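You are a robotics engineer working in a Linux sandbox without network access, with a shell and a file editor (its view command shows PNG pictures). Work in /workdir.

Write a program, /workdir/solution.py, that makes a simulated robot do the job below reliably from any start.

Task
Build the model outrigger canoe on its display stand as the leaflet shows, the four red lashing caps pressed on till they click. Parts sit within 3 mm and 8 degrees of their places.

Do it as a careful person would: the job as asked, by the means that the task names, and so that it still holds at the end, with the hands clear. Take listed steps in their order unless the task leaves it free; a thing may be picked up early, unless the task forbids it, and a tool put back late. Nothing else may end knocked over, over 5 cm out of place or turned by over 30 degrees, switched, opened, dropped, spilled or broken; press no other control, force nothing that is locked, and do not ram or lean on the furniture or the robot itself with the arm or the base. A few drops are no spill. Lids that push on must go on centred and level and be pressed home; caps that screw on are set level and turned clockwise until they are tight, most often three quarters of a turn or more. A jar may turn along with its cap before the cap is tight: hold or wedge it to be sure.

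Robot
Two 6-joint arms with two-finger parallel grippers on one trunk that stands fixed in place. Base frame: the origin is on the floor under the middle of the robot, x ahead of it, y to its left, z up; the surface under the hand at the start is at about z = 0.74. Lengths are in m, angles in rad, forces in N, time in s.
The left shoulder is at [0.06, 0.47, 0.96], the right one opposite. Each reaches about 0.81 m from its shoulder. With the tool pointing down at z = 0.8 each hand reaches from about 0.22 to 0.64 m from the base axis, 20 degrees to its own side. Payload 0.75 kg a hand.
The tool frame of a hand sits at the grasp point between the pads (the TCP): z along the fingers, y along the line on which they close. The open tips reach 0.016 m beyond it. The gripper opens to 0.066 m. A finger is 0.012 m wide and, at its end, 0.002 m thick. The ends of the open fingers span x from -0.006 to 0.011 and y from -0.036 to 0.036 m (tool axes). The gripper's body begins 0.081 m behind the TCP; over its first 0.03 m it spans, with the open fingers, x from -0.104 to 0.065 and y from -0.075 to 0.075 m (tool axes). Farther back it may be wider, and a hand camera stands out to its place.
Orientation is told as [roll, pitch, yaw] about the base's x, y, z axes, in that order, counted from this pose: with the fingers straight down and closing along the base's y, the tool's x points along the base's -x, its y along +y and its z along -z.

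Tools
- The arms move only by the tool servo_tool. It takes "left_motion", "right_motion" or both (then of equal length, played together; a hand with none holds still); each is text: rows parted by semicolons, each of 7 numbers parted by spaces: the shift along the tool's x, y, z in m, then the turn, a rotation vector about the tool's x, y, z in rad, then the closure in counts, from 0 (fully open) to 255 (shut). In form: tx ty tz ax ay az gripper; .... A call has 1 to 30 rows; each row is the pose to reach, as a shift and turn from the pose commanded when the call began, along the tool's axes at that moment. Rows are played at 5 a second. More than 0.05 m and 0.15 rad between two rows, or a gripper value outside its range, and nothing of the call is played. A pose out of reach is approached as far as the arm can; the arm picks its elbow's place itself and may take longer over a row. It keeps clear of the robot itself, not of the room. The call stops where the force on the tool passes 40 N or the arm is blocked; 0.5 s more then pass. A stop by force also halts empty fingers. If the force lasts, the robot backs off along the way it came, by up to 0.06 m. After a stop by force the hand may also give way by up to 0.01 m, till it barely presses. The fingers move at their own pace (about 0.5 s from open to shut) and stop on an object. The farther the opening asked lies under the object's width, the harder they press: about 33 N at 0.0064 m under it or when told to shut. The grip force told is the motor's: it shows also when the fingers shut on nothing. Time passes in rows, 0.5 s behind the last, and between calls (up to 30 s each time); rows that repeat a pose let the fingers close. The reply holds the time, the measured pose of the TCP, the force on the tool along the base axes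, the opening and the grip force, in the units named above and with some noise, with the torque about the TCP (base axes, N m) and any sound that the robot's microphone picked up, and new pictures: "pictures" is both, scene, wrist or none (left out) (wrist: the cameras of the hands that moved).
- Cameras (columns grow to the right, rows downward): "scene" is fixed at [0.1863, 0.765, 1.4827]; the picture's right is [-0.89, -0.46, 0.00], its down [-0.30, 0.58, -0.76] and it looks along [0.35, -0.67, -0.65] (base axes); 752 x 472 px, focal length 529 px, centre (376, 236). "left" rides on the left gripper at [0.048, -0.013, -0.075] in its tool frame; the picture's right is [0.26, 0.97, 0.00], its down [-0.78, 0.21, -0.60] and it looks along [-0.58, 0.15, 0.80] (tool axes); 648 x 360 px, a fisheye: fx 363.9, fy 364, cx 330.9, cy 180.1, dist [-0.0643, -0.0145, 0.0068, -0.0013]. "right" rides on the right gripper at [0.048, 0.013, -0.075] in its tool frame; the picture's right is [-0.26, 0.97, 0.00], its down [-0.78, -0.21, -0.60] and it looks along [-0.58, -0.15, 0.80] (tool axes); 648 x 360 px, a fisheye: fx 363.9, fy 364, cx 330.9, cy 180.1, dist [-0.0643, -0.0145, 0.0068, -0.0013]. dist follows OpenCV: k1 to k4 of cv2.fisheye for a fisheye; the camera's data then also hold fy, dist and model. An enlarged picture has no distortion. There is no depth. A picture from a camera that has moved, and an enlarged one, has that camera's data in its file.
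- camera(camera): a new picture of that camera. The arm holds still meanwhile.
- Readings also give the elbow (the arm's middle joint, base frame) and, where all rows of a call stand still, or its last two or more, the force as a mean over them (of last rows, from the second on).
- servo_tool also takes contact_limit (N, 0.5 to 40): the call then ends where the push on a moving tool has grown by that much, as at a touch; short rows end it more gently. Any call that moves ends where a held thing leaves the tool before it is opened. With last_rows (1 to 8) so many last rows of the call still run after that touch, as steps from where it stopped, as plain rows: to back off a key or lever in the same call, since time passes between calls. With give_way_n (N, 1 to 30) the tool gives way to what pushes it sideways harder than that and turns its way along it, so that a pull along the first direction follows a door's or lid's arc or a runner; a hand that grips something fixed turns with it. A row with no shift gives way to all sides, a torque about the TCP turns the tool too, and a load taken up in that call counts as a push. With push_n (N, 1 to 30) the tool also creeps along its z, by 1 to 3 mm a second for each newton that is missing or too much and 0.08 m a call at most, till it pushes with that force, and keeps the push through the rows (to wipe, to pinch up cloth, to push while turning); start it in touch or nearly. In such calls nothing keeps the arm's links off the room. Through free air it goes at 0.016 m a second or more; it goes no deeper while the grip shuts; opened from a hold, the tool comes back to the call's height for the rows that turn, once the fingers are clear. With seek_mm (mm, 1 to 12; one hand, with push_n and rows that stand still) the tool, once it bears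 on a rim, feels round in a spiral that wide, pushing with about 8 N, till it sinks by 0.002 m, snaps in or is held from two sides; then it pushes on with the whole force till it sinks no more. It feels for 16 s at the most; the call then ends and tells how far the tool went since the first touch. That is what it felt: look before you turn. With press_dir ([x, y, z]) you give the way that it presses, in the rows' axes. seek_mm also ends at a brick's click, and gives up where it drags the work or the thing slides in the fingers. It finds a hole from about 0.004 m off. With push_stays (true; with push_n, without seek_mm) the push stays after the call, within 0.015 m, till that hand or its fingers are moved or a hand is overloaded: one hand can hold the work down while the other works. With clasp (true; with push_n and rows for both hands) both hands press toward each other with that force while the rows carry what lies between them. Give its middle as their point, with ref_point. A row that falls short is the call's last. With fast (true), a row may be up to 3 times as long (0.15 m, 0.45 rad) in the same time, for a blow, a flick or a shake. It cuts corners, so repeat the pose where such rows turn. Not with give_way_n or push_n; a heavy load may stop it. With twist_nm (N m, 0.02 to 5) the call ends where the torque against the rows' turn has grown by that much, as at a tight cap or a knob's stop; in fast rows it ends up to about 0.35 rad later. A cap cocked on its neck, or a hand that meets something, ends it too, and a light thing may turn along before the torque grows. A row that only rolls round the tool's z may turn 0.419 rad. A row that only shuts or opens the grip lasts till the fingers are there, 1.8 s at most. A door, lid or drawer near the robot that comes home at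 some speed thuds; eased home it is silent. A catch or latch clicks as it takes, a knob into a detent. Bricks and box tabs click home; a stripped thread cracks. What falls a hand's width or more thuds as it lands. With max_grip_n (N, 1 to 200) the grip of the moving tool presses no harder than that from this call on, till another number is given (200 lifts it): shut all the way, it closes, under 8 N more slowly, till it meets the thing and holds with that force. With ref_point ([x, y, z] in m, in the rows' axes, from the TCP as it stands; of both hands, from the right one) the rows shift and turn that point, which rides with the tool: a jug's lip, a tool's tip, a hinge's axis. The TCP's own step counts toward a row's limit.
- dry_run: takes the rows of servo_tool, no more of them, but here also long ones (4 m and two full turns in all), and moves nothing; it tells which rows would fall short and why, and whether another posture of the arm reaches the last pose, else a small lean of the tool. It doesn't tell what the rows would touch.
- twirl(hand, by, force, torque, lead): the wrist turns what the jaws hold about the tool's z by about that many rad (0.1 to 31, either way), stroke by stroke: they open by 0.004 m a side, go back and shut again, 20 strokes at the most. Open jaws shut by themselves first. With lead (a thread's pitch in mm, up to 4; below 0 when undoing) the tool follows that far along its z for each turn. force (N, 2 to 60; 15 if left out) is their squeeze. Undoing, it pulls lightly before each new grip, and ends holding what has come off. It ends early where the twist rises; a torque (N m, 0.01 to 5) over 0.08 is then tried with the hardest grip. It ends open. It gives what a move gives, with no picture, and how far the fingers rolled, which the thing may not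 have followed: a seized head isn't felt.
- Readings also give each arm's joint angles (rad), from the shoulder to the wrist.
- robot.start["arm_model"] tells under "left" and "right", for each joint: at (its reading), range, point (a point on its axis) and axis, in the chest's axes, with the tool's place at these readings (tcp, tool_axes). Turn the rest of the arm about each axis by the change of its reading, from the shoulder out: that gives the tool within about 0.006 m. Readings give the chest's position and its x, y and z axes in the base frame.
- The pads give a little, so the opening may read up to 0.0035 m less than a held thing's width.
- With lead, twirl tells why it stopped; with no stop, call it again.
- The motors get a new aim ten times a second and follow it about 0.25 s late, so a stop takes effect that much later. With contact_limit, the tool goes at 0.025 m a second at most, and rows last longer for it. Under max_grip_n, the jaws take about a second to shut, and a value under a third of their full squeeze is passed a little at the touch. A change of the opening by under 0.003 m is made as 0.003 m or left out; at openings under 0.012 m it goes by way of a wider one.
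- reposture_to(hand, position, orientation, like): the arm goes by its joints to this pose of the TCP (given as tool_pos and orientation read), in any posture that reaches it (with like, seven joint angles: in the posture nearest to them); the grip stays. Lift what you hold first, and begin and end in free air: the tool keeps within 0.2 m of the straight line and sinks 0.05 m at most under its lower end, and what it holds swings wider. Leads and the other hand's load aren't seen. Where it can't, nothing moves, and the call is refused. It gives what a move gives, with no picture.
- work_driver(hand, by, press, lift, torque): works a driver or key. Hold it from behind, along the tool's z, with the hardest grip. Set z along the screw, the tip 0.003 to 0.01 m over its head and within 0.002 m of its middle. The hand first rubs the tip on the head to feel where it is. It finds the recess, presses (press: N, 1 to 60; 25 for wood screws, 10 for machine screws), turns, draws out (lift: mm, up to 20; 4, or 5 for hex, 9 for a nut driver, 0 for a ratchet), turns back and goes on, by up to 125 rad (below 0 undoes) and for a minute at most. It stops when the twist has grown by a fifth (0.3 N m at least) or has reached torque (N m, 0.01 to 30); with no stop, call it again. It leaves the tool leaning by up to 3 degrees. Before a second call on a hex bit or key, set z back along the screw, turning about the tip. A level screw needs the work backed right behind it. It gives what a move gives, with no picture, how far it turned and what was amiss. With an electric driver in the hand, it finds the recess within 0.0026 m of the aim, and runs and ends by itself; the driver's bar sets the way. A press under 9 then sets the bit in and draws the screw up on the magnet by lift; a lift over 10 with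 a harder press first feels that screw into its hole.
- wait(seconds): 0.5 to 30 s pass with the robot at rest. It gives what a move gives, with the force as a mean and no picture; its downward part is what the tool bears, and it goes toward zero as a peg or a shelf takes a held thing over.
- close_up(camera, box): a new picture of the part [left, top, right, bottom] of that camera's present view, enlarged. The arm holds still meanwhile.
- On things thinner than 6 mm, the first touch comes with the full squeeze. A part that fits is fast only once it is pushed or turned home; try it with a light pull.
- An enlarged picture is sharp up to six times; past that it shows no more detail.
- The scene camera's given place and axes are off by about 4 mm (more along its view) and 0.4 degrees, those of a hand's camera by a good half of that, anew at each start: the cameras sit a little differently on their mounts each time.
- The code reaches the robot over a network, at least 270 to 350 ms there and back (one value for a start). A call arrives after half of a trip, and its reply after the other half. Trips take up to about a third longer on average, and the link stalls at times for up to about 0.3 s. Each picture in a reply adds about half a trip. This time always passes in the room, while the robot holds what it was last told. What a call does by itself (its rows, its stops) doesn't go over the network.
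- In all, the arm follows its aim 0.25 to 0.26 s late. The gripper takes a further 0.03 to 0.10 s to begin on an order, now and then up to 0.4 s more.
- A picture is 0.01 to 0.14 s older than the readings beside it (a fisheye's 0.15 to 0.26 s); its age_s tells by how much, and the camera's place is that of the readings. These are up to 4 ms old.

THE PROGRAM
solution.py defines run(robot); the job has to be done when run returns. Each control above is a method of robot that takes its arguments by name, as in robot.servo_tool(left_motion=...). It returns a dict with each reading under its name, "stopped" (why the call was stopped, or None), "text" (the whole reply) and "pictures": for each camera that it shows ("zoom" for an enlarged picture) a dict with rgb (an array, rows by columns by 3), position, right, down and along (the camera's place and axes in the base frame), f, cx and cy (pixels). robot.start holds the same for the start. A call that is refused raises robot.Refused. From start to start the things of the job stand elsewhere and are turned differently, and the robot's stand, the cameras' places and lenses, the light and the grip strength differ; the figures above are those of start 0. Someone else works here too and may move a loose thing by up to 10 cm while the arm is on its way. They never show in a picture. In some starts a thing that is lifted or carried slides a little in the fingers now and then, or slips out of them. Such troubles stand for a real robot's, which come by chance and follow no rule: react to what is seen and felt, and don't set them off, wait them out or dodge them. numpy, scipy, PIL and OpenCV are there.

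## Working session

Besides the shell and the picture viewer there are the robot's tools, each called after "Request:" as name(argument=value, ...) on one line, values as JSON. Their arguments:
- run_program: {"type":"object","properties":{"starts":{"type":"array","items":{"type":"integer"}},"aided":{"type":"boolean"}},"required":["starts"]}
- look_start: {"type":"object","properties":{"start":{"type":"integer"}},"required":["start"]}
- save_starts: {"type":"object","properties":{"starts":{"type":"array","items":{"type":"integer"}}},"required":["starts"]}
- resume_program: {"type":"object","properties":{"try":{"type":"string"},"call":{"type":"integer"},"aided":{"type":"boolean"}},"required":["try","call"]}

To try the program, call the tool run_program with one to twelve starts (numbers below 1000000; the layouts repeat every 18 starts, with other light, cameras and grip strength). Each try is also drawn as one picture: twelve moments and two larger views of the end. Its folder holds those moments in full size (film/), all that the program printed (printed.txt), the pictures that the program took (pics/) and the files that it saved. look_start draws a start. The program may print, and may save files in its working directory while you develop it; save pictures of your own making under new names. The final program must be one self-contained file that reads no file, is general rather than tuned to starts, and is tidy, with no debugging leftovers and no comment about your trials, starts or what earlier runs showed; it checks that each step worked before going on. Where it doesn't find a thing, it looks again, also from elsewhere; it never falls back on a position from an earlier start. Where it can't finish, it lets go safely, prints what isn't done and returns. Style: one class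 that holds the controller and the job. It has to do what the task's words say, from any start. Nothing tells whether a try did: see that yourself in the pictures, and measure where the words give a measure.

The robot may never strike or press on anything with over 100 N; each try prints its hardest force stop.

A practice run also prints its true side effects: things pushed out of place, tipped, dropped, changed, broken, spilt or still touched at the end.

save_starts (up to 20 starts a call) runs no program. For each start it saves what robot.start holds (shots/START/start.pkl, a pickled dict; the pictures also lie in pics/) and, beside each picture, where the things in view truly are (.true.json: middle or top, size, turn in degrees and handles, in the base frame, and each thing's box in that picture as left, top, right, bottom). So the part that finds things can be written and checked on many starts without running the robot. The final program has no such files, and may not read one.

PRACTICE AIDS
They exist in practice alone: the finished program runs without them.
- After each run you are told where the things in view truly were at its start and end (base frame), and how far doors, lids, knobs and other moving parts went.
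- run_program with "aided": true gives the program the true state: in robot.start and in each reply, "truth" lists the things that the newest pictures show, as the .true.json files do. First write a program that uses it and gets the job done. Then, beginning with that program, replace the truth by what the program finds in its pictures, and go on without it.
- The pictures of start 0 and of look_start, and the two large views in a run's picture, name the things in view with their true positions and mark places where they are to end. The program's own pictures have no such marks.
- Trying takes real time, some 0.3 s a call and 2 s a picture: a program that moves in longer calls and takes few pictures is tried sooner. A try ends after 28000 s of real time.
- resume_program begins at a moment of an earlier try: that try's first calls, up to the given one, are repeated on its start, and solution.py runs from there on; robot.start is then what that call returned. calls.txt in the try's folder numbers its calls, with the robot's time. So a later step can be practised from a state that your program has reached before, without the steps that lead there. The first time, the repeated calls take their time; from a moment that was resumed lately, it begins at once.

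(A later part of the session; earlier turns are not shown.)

```bash
cd /workdir; ls; ls src dev; wc -l src/*.py dev/*.py
```

```text
dev
pics
runs
shots
solution.py
src
start0
v
dev:
__pycache__
aid.py
b.pkl
devkit.py
draw.py
exp1.py
exp2.py
exp3.py
exp4.py
mock.py
o
old
param.py
peek.py
plot.py
shapes0.py
shapes1.py
sheet.py
survey.py
t1.py
t10.py
t11.py
t12.py
t13.py
t2.py
t3.py
t4.py
t5.py
t6.py
t7.py
t8.py
t9.py
tools.py
u1.py
u2.py
u3.py
u4.py
u5.py
u6.py
u7.py
u8.py

src:
__pycache__
body.py
core.py
fit.py
forms.py
geo.py
hands.py
kit.py
seek.py
shapes.py
sight.py
    62 src/body.py
   409 src/core.py
   142 src/fit.py
   127 src/forms.py
   142 src/geo.py
   328 src/hands.py
   109 src/kit.py
    99 src/seek.py
   142 src/shapes.py
   263 src/sight.py
    41 dev/aid.py
    39 dev/devkit.py
    16 dev/draw.py
    72 dev/exp1.py
    28 dev/exp2.py
    52 dev/exp3.py
    15 dev/exp4.py
    21 dev/mock.py
    80 dev/param.py
     5 dev/peek.py
    19 dev/plot.py
   131 dev/shapes0.py
   131 dev/shapes1.py
    12 dev/sheet.py
    41 dev/survey.py
    31 dev/t1.py
    16 dev/t10.py
     7 dev/t11.py
     8 dev/t12.py
     8 dev/t13.py
    28 dev/t2.py
    12 dev/t3.py
    10 dev/t4.py
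    15 dev/t5.py
    12 dev/t6.py
     2 dev/t7.py
    10 dev/t8.py
    24 dev/t9.py
    23 dev/tools.py
     9 dev/u1.py
     2 dev/u2.py
     6 dev/u3.py
    12 dev/u4.py
    28 dev/u5.py
     7 dev/u6.py
    20 dev/u7.py
    31 dev/u8.py
  2847 total
```

```bash
cd /workdir/src; cat geo.py forms.py
```

```text
import itertools
import math
from types import SimpleNamespace as Record

import cv2
import numpy as np
from scipy.spatial import ConvexHull, cKDTree
from scipy.spatial.transform import Rotation

# ------------------------------------------------------------------ geometry

MM = 1e-3
X, Y, Z = np.eye(3)
DOWN = np.diag([-1.0, 1.0, -1.0])
TABLE = 0.74
norm = np.linalg.norm


def unit(v):
    return v / np.maximum(norm(v, axis=-1, keepdims=True), 1e-12)


def rotation(vector):
    return cv2.Rodrigues(np.asarray(vector, float))[0]


def swing(a, b):
    """The least rotation that turns the direction a into b."""
    axis = np.cross(a, b)
    return rotation(unit(axis if norm(axis) > 1e-9 else np.cross(a, X if abs(a[0]) < 0.9 else Y)) * math.atan2(norm(axis), a @ b))


def frame(R=np.eye(3), p=(0, 0, 0)):
    T = np.eye(4)
    T[:3, :3], T[:3, 3] = R, p
    return T


def placed(x=0, y=0, z=0, yaw=0):
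    """A frame at a place given in mm, turned about the vertical."""
    return frame(rotation(Z * yaw), np.array([x, y, z]) * MM)


def inverse(T):
    return frame(T[:3, :3].T, -T[:3, :3].T @ T[:3, 3])


def apply(T, points):
    return points @ T[:3, :3].T + T[:3, 3]


def shifted(T, shift):
    T = T.copy()
    T[..., :3, 3] += shift
    return T


def twist(d):
    """The frame for six numbers: a shift and a rotation vector."""
    return frame(rotation(d[3:]), d[:3])


def untwist(T):
    return np.concatenate([T[:3, 3], Rotation.from_matrix(T[:3, :3]).as_rotvec()])


def adjoint(T):
    """Carries a twist from the frame T into its parent frame."""
    (x, y, z), A = T[:3, 3], np.zeros((6, 6))
    A[:3, :3] = A[3:, 3:] = T[:3, :3]
    A[:3, 3:] = np.array([[0, -z, y], [z, 0, -x], [-y, x, 0]]) @ T[:3, :3]
    return A


def between(A, B, share):
    d = untwist(inverse(A) @ B)
    return A @ twist(d * share)


def angle(A, B):
    """The angle by which the frames A and B are turned against each other."""
    return math.acos(min(1, max(-1, ((A[:3, :3] * B[:3, :3]).sum() - 1) / 2)))


def heading(T):
    return math.atan2(T[1, 0], T[0, 0])


def spread(shift, turn):
    """The covariance of a twist from its standard deviations (mm, rad)."""
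    return np.diag(np.r_[np.broadcast_to(shift, 3) * MM, np.broadcast_to(turn, 3)] ** 2)


# ------------------------------------------------------------------ the arms

HANDS = ("left", "right")
OTHER = {"left": "right", "right": "left"}
SIDE = {"left": 1, "right": -1}
SHOULDER = {hand: np.array([0.06, 0.47 * SIDE[hand], 0.96]) for hand in HANDS}
UPPER_ARM, FOREARM, HAND = np.array([0.06, 0, 0.3]), 0.3, 0.2
JOINT_RANGE = np.array([[-2.0, -1.7, 0.35, -2.9, 0.22, -2.98], [2.0, 1.19, 3.0, 2.9, 2.16, 2.98]])


def links(hand, q):
    """The frames of the six joints, and last that of the tool."""
    s = -SIDE[hand]
    steps = ((Z * s, SHOULDER[hand]), (Y, 0 * Z), (Y, UPPER_ARM), (Z * s, Z * FOREARM), (Y, 0 * Z), (Z * s, 0 * Z))
    frames = [np.eye(4)]
    for (axis, offset), turn in zip(steps, q):
        frames.append(frames[-1] @ frame(rotation(axis * turn), offset))
    return np.array(frames[1:] + [frames[-1] @ frame(p=Z * HAND)])


def tool_at(hand, q):
    return links(hand, q)[-1]


def jacobian(hand, q):
    """The tool's twist, in its own frame, per turn of each joint."""
    *joints, tool = links(hand, q)
    back, s = inverse(tool), -SIDE[hand]
    return np.array([adjoint(back @ T)[:, k] * sign for T, k, sign in zip(joints, (5, 4, 4, 5, 4, 5), (s, 1, 1, s, 1, s))]).T


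def joints_for(hand, T):
    """The joint angles, elbow up, that put the tool at T (one pose or many) or stretch the arm toward it."""
    x, y, z = np.moveaxis(T[..., :3, 3] - T[..., :3, 2] * HAND - SHOULDER[hand], -1, 0)
    upper, out, s = norm(UPPER_ARM), np.hypot(x, y), -SIDE[hand]
    far = np.minimum(np.hypot(out, z) + 1e-9, upper + FOREARM - 1e-6)
    yaw, slope = np.arctan2(y, x), np.arctan2(out, z)
    lift = slope - np.arccos(np.minimum((upper**2 + far**2 - FOREARM**2) / (2 * upper * far), 1)) - math.atan2(UPPER_ARM[0], UPPER_ARM[2])
    pitch = slope + np.arccos(np.maximum((FOREARM**2 + far**2 - upper**2) / (2 * FOREARM * far), -1))
    rx, ry, rz = np.moveaxis(T[..., :3, :3], (-2, -1), (0, 1))
    rx, ry = np.cos(yaw) * rx + np.sin(yaw) * ry, np.cos(yaw) * ry - np.sin(yaw) * rx
    rx, rz = np.cos(pitch) * rx - np.sin(pitch) * rz, np.sin(pitch) * rx + np.cos(pitch) * rz
    bend = np.arccos(np.clip(rz[2], -1, 1))
    return np.stack([s * yaw, lift, pitch - lift, s * np.arctan2(ry[2], rx[2]), bend, s * np.arctan2(rz[1], -rz[0])], -1)


def leeway(q):
    """How far the nearest joint is from the end of its usable range."""
    return np.minimum(q - JOINT_RANGE[0], JOINT_RANGE[1] - q).min(-1)
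from geo import *

# ------------------------------------------------------------------ shapes (given in mm)

FACES = 26
# Colours as log brightness and two log colour ratios, against those of the table top: the mean and its spread.
TONES = {
    "table": ((-0.03, 0, 0), (0.14, 0.035, 0.045)),
    "blue": ((-0.2, -1.15, -0.88), (0.4, 0.3, 0.22)),
    "dark": ((-0.65, 0.07, 0.12), (0.3, 0.12, 0.14)),
    "orange": ((-0.12, 0.25, 0.43), (0.33, 0.09, 0.15)),
    "pale": ((0.33, -0.08, 0.04), (0.22, 0.05, 0.07)),
    "red": ((-0.3, 0.92, 0.22), (0.27, 0.19, 0.11)),
    "rust": ((-0.35, 0.45, 0.18), (0.4, 0.15, 0.16)),
    "white": ((0.6, -0.25, -0.24), (0.25, 0.08, 0.1)),
    "yellow": ((0.13, -0.07, 0.35), (0.22, 0.06, 0.09)),
    "beige": ((0.15, -0.09, 0.14), (0.22, 0.05, 0.07)),
}


def loft(rings, tone=None, lumps=None):
    """A piece through rings of corners: its edges (two ends, two face normals) and its convex lumps."""
    V = np.array(rings, float) * MM
    W = np.roll(V, -1, 1)
    ends = np.cross(V, W).sum(1)[:, None] + 0 * V
    N = unit(np.concatenate([-ends[:1], np.cross(W[1:] - V[:-1], V[1:] - W[:-1]), ends[-1:]]))
    N = N * np.sign((ends[0, 0] + ends[-1, 0]) @ (V[-1].mean(0) - V[0].mean(0)))
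    around = np.stack([V, W, N[:-1], N[1:]], 2).reshape(-1, 4, 3)
    along = np.stack([V[:-1], V[1:], N[1:-1], np.roll(N[1:-1], 1, 1)], 2).reshape(-1, 4, 3)
    lumps = [V[:, corners] for corners in lumps] if lumps else [V[i:i + 2] for i in range(len(V) - 1)]
    return Record(edges=np.concatenate([around, along]), lumps=[lump.reshape(-1, 3) for lump in lumps], tone=tone)


def oblong(x0, x1, y0, y1, z):
    return [(x0, y0, z), (x1, y0, z), (x1, y1, z), (x0, y1, z)]


def circle(x, y, z, radius, count=24):
    turn = np.arange(count) * 2 * np.pi / count
    return np.c_[x + radius * np.cos(turn), y + radius * np.sin(turn), np.full(count, z)]


def box(x0, x1, y0, y1, z0, z1, tone=None):
    return loft([oblong(x0, x1, y0, y1, z0), oblong(x0, x1, y0, y1, z1)], tone)


def lathe(x, y, profile, tone=None):
    return loft([circle(x, y, z, radius) for radius, z in profile], tone)


def peg(x, radius, foot, top, tone=None):
    return lathe(x, 0, [(radius, foot), (radius, top - 2.2), (radius - 1, top)], tone)


def slab(outline, half, tone=None, lumps=None):
    return loft([[(x, y, z) for x, z in outline] for y in (-half, half)], tone, lumps)


def tube(path, radius, tone=None):
    """A round bar along points (x, z)."""
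    path = np.array(path, float)
    ways, ring = unit(np.gradient(path, axis=0)), circle(0, 0, 0, radius, 12)
    return loft([[(x + a * dz, b, z - a * dx) for a, b, _ in ring] for (x, z), (dx, dz) in zip(path, ways)], tone)


def boat(stations, section, deck, tone):
    """A body with a flat deck, alike at both ends, from stations (x, half width, keel height)."""
    section = [*section, *[(-a, b) for a, b in section[::-1]]]
    return loft([[(end * x, w * a, keel + (deck - keel) * b) for a, b in section]
                 for end in (-1, 1) for x, w, keel in stations[::end]], tone)


def mark(points, normal=Z, closed=True):
    """A line on a surface, such as the rim of a hole."""
    P = np.array(points, float) * MM
    N = np.broadcast_to(normal, P.shape)
    edges = np.stack([P, np.roll(P, -1, 0), N, 0 * N], 1)
    return Record(edges=edges if closed else edges[:-1], lumps=[], tone=None)


def dots(centres, radius, half):
    """Round inlays on both faces of a slab."""
    return [mark(circle(x, z, side * half, radius, 12)[:, [0, 2, 1]], side * Y) for x, z in centres for side in (-1, 1)]


def painted(points, profile):
    """A line around a turned body, from points given as the arc from its -y side and the height."""
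    arc, z = np.array(points, float)[:, :2].T
    radii, heights = np.transpose(profile)
    way = np.c_[np.sin(arc / radii[0]), -np.cos(arc / radii[0]), 0 * z]
    return mark(way * np.interp(z, heights, radii)[:, None] + np.outer(z, Z), way)


def largest_faces(hull):
    a, b, c = hull.points[hull.simplices.T]
    _, first, face = np.unique(hull.equations[:, :3].round(2) + 0.0, axis=0, return_index=True, return_inverse=True)
    return hull.equations[first[np.argsort(-np.bincount(face.ravel(), norm(np.cross(b - a, c - a), axis=1)))[:FACES]]]


def shape(*pieces, cuts=()):
    """Joins pieces to a shape; edges within the boxes in cuts are left out."""
    edges = np.concatenate([piece.edges for piece in pieces])
    lumps = [lump for piece in pieces for lump in piece.lumps]
    tones = np.array([list(TONES).index(piece.tone or "table") for piece in pieces for _ in piece.lumps])
    planes, skin = np.tile([0, 0, 0, -1.0], (len(lumps), FACES, 1)), []
    for i, lump in enumerate(lumps):
        hull = ConvexHull(lump)
        faces = largest_faces(hull)
        planes[i, :len(faces)] = faces
        for corners, plane in zip(lump[hull.simplices], hull.equations):
            n = int(norm(corners - np.roll(corners, 1, 0), axis=1).max() / (4 * MM)) + 1
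            u, v = np.triu_indices(n + 1)
            points = np.c_[u, v - u, n - v] / n @ corners
            skin.append(np.c_[points, np.tile([*plane[:3], i], (len(points), 1))])
    skin = np.concatenate(skin)
    skin = skin[np.unique((skin[:, :3] / (4 * MM)).round(), axis=0, return_index=True)[1]]
    centres = np.array([(lump.min(0) + lump.max(0)) / 2 for lump in lumps])
    corners = np.concatenate(lumps)
    centre, hull = (corners.min(0) + corners.max(0)) / 2, ConvexHull(corners)
    bounds = np.r_[np.c_[np.eye(3), -corners.max(0)], np.c_[-np.eye(3), corners.min(0)]]
    tones = tones[skin[:, 6].astype(int)]
    return Record(edges=edges, sharp=(edges[:, 2] * edges[:, 3]).sum(1) < 0.8, cuts=np.reshape(cuts, (-1, 3, 2)) * MM,
                  planes=planes, centres=centres, radii=np.array([norm(p - c, axis=1).max() for p, c in zip(lumps, centres)]),
                  skin=skin[:, :3], normals=skin[:, 3:6], lumps=lumps, templates={},
                  tones=tones, tone=np.bincount(tones, (tones > 0) * (0.1 + (skin[:, 5] > 0.3))).argmax(),
                  hull=np.r_[largest_faces(hull), bounds], corners=corners[hull.vertices],
                  centre=centre, radius=norm(corners - centre, axis=1).max(), levers=norm(np.ptp(corners, axis=0) * (1 - np.eye(3)), axis=1) / 2)
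```

```bash
cd /workdir/src; cat shapes.py kit.py body.py
```

```text
from forms import *


def stand_shape():
    board, thick = 12, 3.5
    pieces = [box(-150, 150, -175 / 2, 175 / 2, 0, board, "blue")]
    for s in (-1, 1):
        for x, y, outer, low, high, bed, top in ((60, 55, 28.2, 20.5, 24.0, 24.8, 34.0), (50, -61, 18.5, 10.1, 16.4, 25.5, 34.7)):
            x0, x1 = s * x - thick, s * x + thick
            pieces.append(box(x0, x1, y - outer, y + outer, board, bed, "dark"))
            pieces += [loft([oblong(x0, x1, y + k * low, y + k * outer, bed), oblong(x0, x1, y + k * high, y + k * outer, top)], "dark") for k in (-1, 1)]
        x, y, radius, top = s * 128.3, -5.3, 9.3, 30.3
        pieces += [lathe(x, y, [(radius, board), (radius, top)]), mark(circle(x, y, top, 4.0))]
    return shape(*pieces)


def hull_shape():
    deck, beam, well, notch = 39.4, 23.4, (68.7, 14.3), 7.2
    stations = [(70, beam, 0), (110, 21.8, 0), (140, 19.4, 1.1), (165, 16.2, 4.8), (185, 13.0, 14.7), (205, 7.3, 25.5)]
    pieces = [boat(stations, [(0.64, 0), (0.89, 0.29), (1, 1)], deck, "rust"), mark(oblong(-well[0], well[0], -well[1], well[1], deck))]
    for (x, a, b), s in itertools.product(((128, 4.5, 4.5), (178, 7.1, 3.6)), (-1, 1)):
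        pieces.append(mark(oblong(s * x - a, s * x + a, -b, b, deck)))
    pieces += [peg(x, 3.0, deck, 59, "pale") for x in (-85, 85)]
    for x, j, k in itertools.product((-46, 0, 46), (-1, 1), (-1, 1)):
        pieces.append(mark([(x + j * notch, k * well[1], deck), (x + j * notch, k * beam, deck)], closed=False))
    return shape(*pieces, cuts=[(x - 7, x + 7, -30, 30, 38, 42) for x in (-46, 0, 46)])


def float_shape():
    deck, post, top = 17.6, 5.7, 38.7
    stations = [(90, 10.3, 0), (115, 9.5, 0), (135, 6.8, 4.9), (150, 2.5, 11.2)]
    pieces = [boat(stations, [(0.55, 0), (0.88, 0.22), (1, 0.65), (0.72, 1)], deck, "pale")]
    for x in (-85, 85):
        pieces += [lathe(x, 0, [(post, deck), (post, top)], "dark"), peg(x, 3.0, top, 59, "pale")]
    return shape(*pieces)


def seat_shape():
    half, length, key, step, top = 7.0, 26.0, 14.1, 9.2, 21.5
    return shape(box(-half, half, -length, length, step, top, "pale"), box(-half, half, -key, key, 0, step, "pale"))


def boom_shape():
    half, length, edge, top, hole = 7.1, 74.9, 8.8, 9.5, 3.3
    return shape(box(-half, half, -length, length, 0, edge, "orange"), peg(0, 2.8, top, 19, "pale"), *[mark(circle(0, y, top, hole)) for y in (-58, 58)])


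def cap_shape():
    radius = 7.8
    return shape(lathe(0, 0, [(radius, 0), (radius, 16)], "red"))


def platform_shape():
    length, half, edge, top, hole = 98.0, 23.0, 8.0, 8.8, 3.1
    return shape(box(-length, length, -half, half, 0, edge, "yellow"), *[peg(x, 2.7, top, 19, "dark") for x in (-36, 36)],
                 *[mark(circle(x, 0, top, hole)) for x in (-85, 85)])


def tiki_shape():
    profile = [(10.7, 0), (9.8, 14.0), (10.7, 18.3), (7.9, 23.7), (11.0, 28.6), (10.9, 41.3), (8.0, 47.3)]
    eye, level, mouth, arms, elbow = 4.8, 37.9, 30.5, 13.8, 8.6
    lines = [circle(side * eye, level, 0, radius, 12) for side in (-1, 1) for radius in (4.4, 3.0, 1.4)]
    strokes = [(-7.0, mouth, 7.1, mouth), (0, 1.4, 0, 10.3), *[(s * x, arms, s * elbow, z) for s in (-1, 1) for x, z in ((1.3, arms), (elbow, 17.3))]]
    for ends in np.reshape(strokes, (-1, 2, 2)):
        middle, side = np.linspace(*ends, 5), unit(ends[1] - ends[0])[::-1] * 0.7
        lines.append(np.r_[middle + side, middle[::-1] - side])
    return shape(lathe(0, 0, profile, "dark"), *[painted(line, profile) for line in lines])


def drum_shape():
    radius, band, top = 12.4, 26, 29.4
    return shape(lathe(0, 0, [(12.2, 0), (9.8, 6.2), (11.8, 11.6), (radius, band)], "rust"), lathe(0, 0, [(radius, band), (radius, top)], "white"))


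def tenon():
    length, half = 7.3, 3.1
    return box(-length, length, -half, half, -15.2, 0, "dark")


def prow_shape():
    half = 5.8
    outline = [(-13.7, 0), (11.7, 0), (11.8, 5.7), (-11.6, 14.6), (-40.2, 20.9), (-52.4, 30.4), (-58.0, 25.7), (-64.5, 21.5), (-54.8, 15.0), (-34.2, 6.9)]
    return shape(slab(outline, half, "dark", [[0, 1, 2, 3, 9], [3, 4, 8, 9], [4, 5, 6, 8], [6, 7, 8]]), tenon(), *dots([(-53.0, 23.3)], 2.4, half))


def stern_shape():
    half = 5.9
    outline = [(-12.1, 0), (12.3, 0), (26.5, 20.2), (32.6, 50.6), (34.4, 76.6), (19.3, 76.6), (16.1, 50.6), (7.1, 26.7), (-13.2, 8.2)]
    return shape(slab(outline, half, "dark", [[0, 1, 2, 7, 8], [2, 3, 6, 7], [3, 4, 5, 6]]), tenon(),
                 *dots([(16.9, 26.4), (24.5, 47.6), (27.1, 66.8)], 3.5, half))


def paddle_shape():
    radius, blade = 3.2, [(3.8, 62.0), (10.8, 80.5), (9.9, 97.5), (4.2, 108.2)]
    outline = [*blade, (0, 110), *[(-x, z) for x, z in blade[::-1]]]
    return shape(lathe(0, 0, [(radius - 1, 0), (radius, 1.5), (radius, 68)], "orange"), slab(outline, 2.1, "orange"))


def sail_shape(top, notch, spar, tone):
    foot, thick, thin = 15.2, 5.4, 2.8
    cloth = [(3, spar[0][1]), *notch, *spar[:0:-1]]
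    return shape(loft([oblong(-w, w, -w, w, z) for w, z in ((2.8, 0), (4, 1.5), (4, foot))], "dark"),
                 lathe(0, 0, [(thick, foot), (thin, top)], "dark"), tube(spar, 1.6, "dark"),
                 slab(cloth, 1 / 2, tone, [[0, 1, 2, 9, 10, 11], [2, 3, 6, 7, 8, 9], [3, 4, 5, 6]]))


def large_sail_shape():
    spar = [(3, 49.1), (20.8, 51.5), (41.2, 59.2), (58.9, 73.9), (72.1, 97.2), (81.8, 124.9), (87.5, 160.5), (88.5, 206.1), (70.6, 261.6)]
    return sail_shape(229.9, [(2, 224.4), (25.0, 206.1), (48.8, 219.3)], spar, "beige")


def small_sail_shape():
    spar = [(3, 49.0), (15.6, 52.5), (28.8, 59.3), (41.7, 69.4), (53.2, 83.2), (61.8, 102.1), (66.0, 138.1), (62.5, 165.7), (51.7, 200.9)]
    return sail_shape(169.9, [(2, 164.5), (18.7, 145.5), (35.3, 158.6)], spar, "red")


def rack_shape(length, half, top, apart, hole):
    return shape(box(-length, length, -half, half, 0, top, "pale"), *[mark(np.add(hole, [x, 0, top])) for x in (-apart, apart)])


def paddle_rack_shape():
    return rack_shape(60.3, 15.0, 20.8, 40.3, circle(0, 0, 0, 3.9))


def post_rack_shape():
    a, b = 7.0, 3.5
    return rack_shape(95.5, 16.0, 18.6, 75.4, oblong(-a, a, -b, b, 0))


def sail_rack_shape():
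    a = 4.5
    return rack_shape(85.6, 18.2, 18.1, 66.0, oblong(-a, a, -a, a, 0))


def rail_shape():
    half, length, cross, top = 4.7, 61.2, 30.4, 4.4
    return shape(box(-half, half, -length, length, 0, top, "pale"), *[box(-cross, cross, y - half, y + half, 0, top, "pale") for y in (-length, length)])


def finger_shape(side):
    rings = [(-1.5, 8.7, 0.0, 1.5, 16), (-22.0, 23.5, 5.5, 20.0, -40), (-31, 31, 7, 27, -62)]
    return shape(loft([oblong(x0, x1, side * y0, side * y1, z) for x0, x1, y0, y1, z in rings]), cuts=[(-99, 99, -99, 99, -99, -12)])
from body import *

# ------------------------------------------------------------------ the kit


def site(point, closing, up, width, most=120, turns=1):
    """The grasps at a point of a part: the pads close along closing, and the tool leans from -up about that line."""
    grasps = []
    for lean, flip, turn in itertools.product(np.radians(np.arange(-most, most + 1, 12)), (1, -1), range(turns)):
        spin = rotation(up * np.pi * turn / turns)
        y, z = spin @ unit(np.array(closing)) * flip, spin @ rotation(unit(np.array(closing)) * lean) @ -up
        R = np.c_[np.cross(y, z), y, z]
        grasps.append(Record(T=frame(R, np.array(point) * MM - R @ PAD), point=np.array(point) * MM, width=width * MM))
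    return grasps


def edgewise(point, closing, width):
    """The grasps on the edges of a flat part, which are the only ones while it lies on a face."""
    return [grasp for side in (-1, 1) for grasp in site(point, closing, side * Y, width, 48)]


def rest(form, weight_at, down):
    """The pose on a table, with its weight over the origin, of a shape that lies on the face its weight bears on along down."""
    faces = ConvexHull(form.corners).equations
    heights = -faces[:, :3] @ weight_at - faces[:, 3]
    face = np.argmax(faces[:, :3] @ down / heights)
    R = swing(faces[face, :3], -Z)
    return frame(R, Z * heights[face] - R @ weight_at)


def kind(form, turns, weight_at, downs, *sites):
    """A kind of part: its shape, the turns about z that leave it alike, its centre of mass, how it can lie and its grasps."""
    grasps = [grasp for grasps in sites for grasp in grasps
              if min(gripper_gap(hand, apply(inverse(grasp.T), form.skin), grasp.width + 6 * MM) for hand in HANDS) > 0]
    turns, weight_at = np.array([placed(yaw=2 * np.pi * i / turns) for i in range(turns)]), np.array(weight_at) * MM
    return Record(form=form, turns=turns, weight_at=weight_at, grasps=grasps, rests=[rest(form, weight_at, down) for down in downs],
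                  gaps={}, tools=np.array([turns @ grasp.T for grasp in grasps]), widths=np.array([[grasp.width] for grasp in grasps]))


def sail_sites(top, heights):
    widths = np.interp([*heights, 36], [15, top], [10.8, 5.6])
    return [site((0, 0, z), Y, Z, width) for z, width in zip(heights, widths)] + [edgewise((0, 0, 36), X, widths[-1])]


KINDS = {
    "stand": kind(stand_shape(), 1, (0, 0, 7), [-Z], *[site((s * x, y, 24), Y, Z, width, 48) for s in (-1, 1) for x, y, width in ((50, -61, 37), (60, 55, 56.4))]),
    "float": kind(float_shape(), 2, (0, 0, 11), [-Z, Y], *[site((x, 0, 9), Y, Z, 20.6, 72) for x in (0, 24)]),
    "hull": kind(hull_shape(), 2, (0, 0, 20), [-Z, Y], *[site((x, 0, 25), Y, Z, 45.5, 60) for x in (0, 23)]),
    "seat": kind(seat_shape(), 2, (0, 0, 12), [-Z, X, Z], *[site((0, y, 14), X, Z, 14, 180) for y in (0, 17)], site((0, 0, 16.5), Y, Z, 51.8, 180)),
    "boom": kind(boom_shape(), 2, (0, 0, 4.5), [-Z, X, unit(Z + X * 0.9)], *[site((0, y, 6), X, Z, 14.2, 180) for y in (0, 28)]),
    "cap": kind(cap_shape(), 24, (0, 0, 8), [-Z, Z, X], site((0, 0, 10), Y, Z, 15.6, 180)),
    "platform": kind(platform_shape(), 2, (0, 0, 4), [-Z, unit(Z + Y * 0.4)], *[site((x, 0, 6), Y, Z, 46, 72) for x in (0, 20, 60)]),
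    "tiki": kind(tiki_shape(), 1, (0, 0, 24), [-Z, X, Y, -X, -Y], site((0, 0, 35), Y, Z, 21.6, 96, 8), site((0, 0, 9), Y, Z, 20.2, 120, 2)),
    "drum": kind(drum_shape(), 24, (0, 0, 16), [-Z, Z, X], site((0, 0, 19), Y, Z, 24.4, 180)),
    "prow": kind(prow_shape(), 1, (-20, 0, 9), [Y, -Y], *[site((x, 0, z), Y, Z, 11.6) for x, z in ((-6, 8), (-28, 12), (-52, 22))],
                 edgewise((-24, 0, 10.5), (0.27, 0, 0.96), 13.5), edgewise((-42, 0, 16), (0.45, 0, 0.89), 11.5)),
    "stern": kind(stern_shape(), 1, (15, 0, 26), [Y, -Y], *[site((x, 0, z), Y, Z, 11.6) for x, z in ((8, 14), (20, 36), (26, 62))],
                  edgewise((21, 0, 38), (0.96, 0, -0.27), 17)),
    "paddle": kind(paddle_shape(), 2, (0, 0, 70), [Y], site((0, 0, 88), Y, Z, 4.2), site((0, 0, 50), Y, Z, 6.4), edgewise((0, 0, 50), X, 6.4)),
    "large_sail": kind(large_sail_shape(), 1, (25, 0, 125), [Y, -Y], *sail_sites(230, (40, 75, 125, 195))),
    "small_sail": kind(small_sail_shape(), 1, (17, 0, 100), [Y, -Y], *sail_sites(170, (40, 72, 102, 137))),
    "paddle_rack": kind(paddle_rack_shape(), 2, (0, 0, 2), [-Z]),
    "post_rack": kind(post_rack_shape(), 2, (0, 0, 2), [-Z]),
    "sail_rack": kind(sail_rack_shape(), 2, (0, 0, 2), [-Z]),
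    "rail": kind(rail_shape(), 2, (0, 0, 2), [-Z]),
}


# The parts that come in racks: the rack, how far from its middle the slots are, how high the part's origin is and how it leans.
SLOTS = {"large_sail": ("sail_rack", 66, 4, 0.05), "small_sail": ("sail_rack", 66, 4, 0.05), "paddle": ("paddle_rack", 40.3, 4, 0),
         "stern": ("post_rack", 75, 19.3, 0.035), "prow": ("post_rack", 75, 19.3, -0.06)}
# The order in which things are looked for: large ones first, so that they can't be taken for small ones.
KIT = ("stand", "hull", "float", "post_rack", "sail_rack", "paddle_rack", "large_sail", "small_sail", "stern", "paddle", "paddle", "platform",
       "boom", "boom", "rail", "prow", "drum", "tiki", "seat", "seat", "seat", "cap", "cap", "cap", "cap")


def leaflet():
    """The steps in the leaflet's order.

    Each has a part's place on the stand (mm), how deep the part goes in, and its joints: the step that holds it there
    and the point of the part that first engages.
    """
    steps = []

    def step(name, place, depth, *joints):
        steps.append(Record(kind=name, T=placed(*place), depth=depth * MM, thing=None, done=False, clicked=False,
                            hosts=[host for host, _ in joints], points=np.array([point for _, point in joints]) * MM))
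        return steps[-1]

    keel, foot = 22, (0, 0, 0)
    deck = keel + 40
    stand = step("stand", (0, 0, 0), 0)
    outrigger = step("float", (0, -61, keel), 12, (stand, (-50, 0, 0)), (stand, (50, 0, 0)))
    hull = step("hull", (0, 55, keel), 12, (stand, (-60, 0, 0)), (stand, (60, 0, 0)))
    for x in (46, 0, -46):
        step("seat", (x, 55, deck - 13.2), 13.2, (hull, foot))
    booms = [step("boom", (x, -3, deck), 19, (hull, (0, 58, 0)), (outrigger, (0, -58, 0))) for x in (85, -85)]
    for host, x in itertools.product((hull, outrigger), (85, -85)):
        step("cap", (x, host.T[1, 3] / MM, deck + 8.8), 10.2, (host, foot))
    platform = step("platform", (0, -3, deck + 8.8), 10.2, (booms[0], (85, 0, 0)), (booms[1], (-85, 0, 0)))
    step("tiki", (-36, -3, deck + 16.8), 11, (platform, foot))
    step("drum", (36, -3, deck + 16.8), 11, (platform, foot))
    step("prow", (-178, 55, deck), 15.2, (hull, (0, 0, -15.2)))
    step("stern", (178, 55, deck), 15.2, (hull, (0, 0, -15.2)))
    for x in (128.3, -128.3):
        step("paddle", (x, -5.3, 12), 18.3, (stand, foot))
    step("large_sail", (-128, 55, deck - 20), 20, (hull, foot))
    step("small_sail", (128, 55, deck - 20), 20, (hull, foot))
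    return steps
from sight import *

# ------------------------------------------------------------------ the gripper

FINGERS = {side: finger_shape(side) for side in (-1, 1)}
PAD = np.array([3.5, 0, 11]) * MM
WIDEST = 0.066
CLOSURES = ([0, 0.0099, 0.019, 0.035, 0.05, WIDEST], [255, 220, 180, 120, 60, 0])
STIFFNESS = np.array([43, 265, 227, 10.4, 37, 10.4])
WOBBLE = np.array([1.5, 2, 2, 3, 3, 3]) * 1e-3
# Friction leaves each joint this far from its aim (rad), after turning backward and forward.
LAG = np.array([[3, 50, 13, 3.5, 5, 3], [-3, 3, 3, -3, -6, -2.5]]) * 1e-3


def gripper_body(hand):
    """The rail, wrist, motor and camera."""
    y = -13 * SIDE[hand]
    return [box(-23, 23, -79, 79, -109, -74), box(-37, 32, -34, 34, -225, -100), box(-110, -37, -26, 26, -149, -97), box(23, 69, y - 15, y + 15, -99, -72)]


JAWS = [*[loft([oblong(-2, 9, 0, s * 2, 16), oblong(-32, 32, s * 5, s * 28, -62)]) for s in (-1, 1)],
        *[box(-32, 32, s * 5, s * 28, -80, -62) for s in (-1, 1)]]
BODY = {hand: shape(*gripper_body(hand)) for hand in HANDS}
GRIPPER = {hand: shape(*JAWS, *gripper_body(hand)) for hand in HANDS}
GRIPPER_SIDES = np.array([-1, 1, -1, 1, 0, 0, 0, 0])
GRIPPER_SLACK = np.array([0, 0, 2, 2, 4, 4, 4, 3]) * MM
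LIMBS = {1: shape(box(-30, 85, -55, 55, -30, 325)), 2: shape(box(-28, 28, -42, 42, -25, 300))}


def gripper_gap(hand, points, opening):
    """The least gap between the gripper and points in the tool's frame."""
    near = points[(np.abs(points - [-0.02, 0, -0.1]) < [0.125, 0.115, 0.155]).all(1)]
    if not len(near):
        return 0.03
    planes = GRIPPER[hand].planes[:, :6]
    reach = planes[..., 3] - planes[..., 1] * GRIPPER_SIDES[:, None] * opening / 2 - GRIPPER_SLACK[:, None]
    return (planes[..., :3].reshape(-1, 3) @ near.T + reach.reshape(-1, 1)).reshape(-1, 6, len(near)).max(1).min()


def gripper_points(hand, opening, step=1):
    """Points on the gripper's surface, in the tool's frame."""
    return np.concatenate([BODY[hand].skin[::6 * step**2], *[form.skin[::step] + Y * side * opening / 2 for side, form in FINGERS.items()]])


def tip_height(T, opening):
    """How high the lowest corner of the fingertips is."""
    x, y, z, height = np.moveaxis(T[..., 2, :], -1, 0)
    return height + z * 0.016 + np.minimum(x * -0.002, x * 0.009) - np.abs(y) * (opening / 2 + 0.002)


def body_height(hand, T):
    return (T[..., 2, :3] @ BODY[hand].corners.T).min(-1) + T[..., 2, 3]


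def spread_for(width):
    """The opening with which the fingers go around something of this width."""
    return np.minimum(WIDEST, width + 13 * MM)


def raised(T, width):
    """A grasp's pose, moved up a little where the fingertips would touch the table."""
    return shifted(T, np.clip(TABLE + 1.5 * MM - tip_height(T, spread_for(width)), 0, 5 * MM)[..., None] * Z)
```

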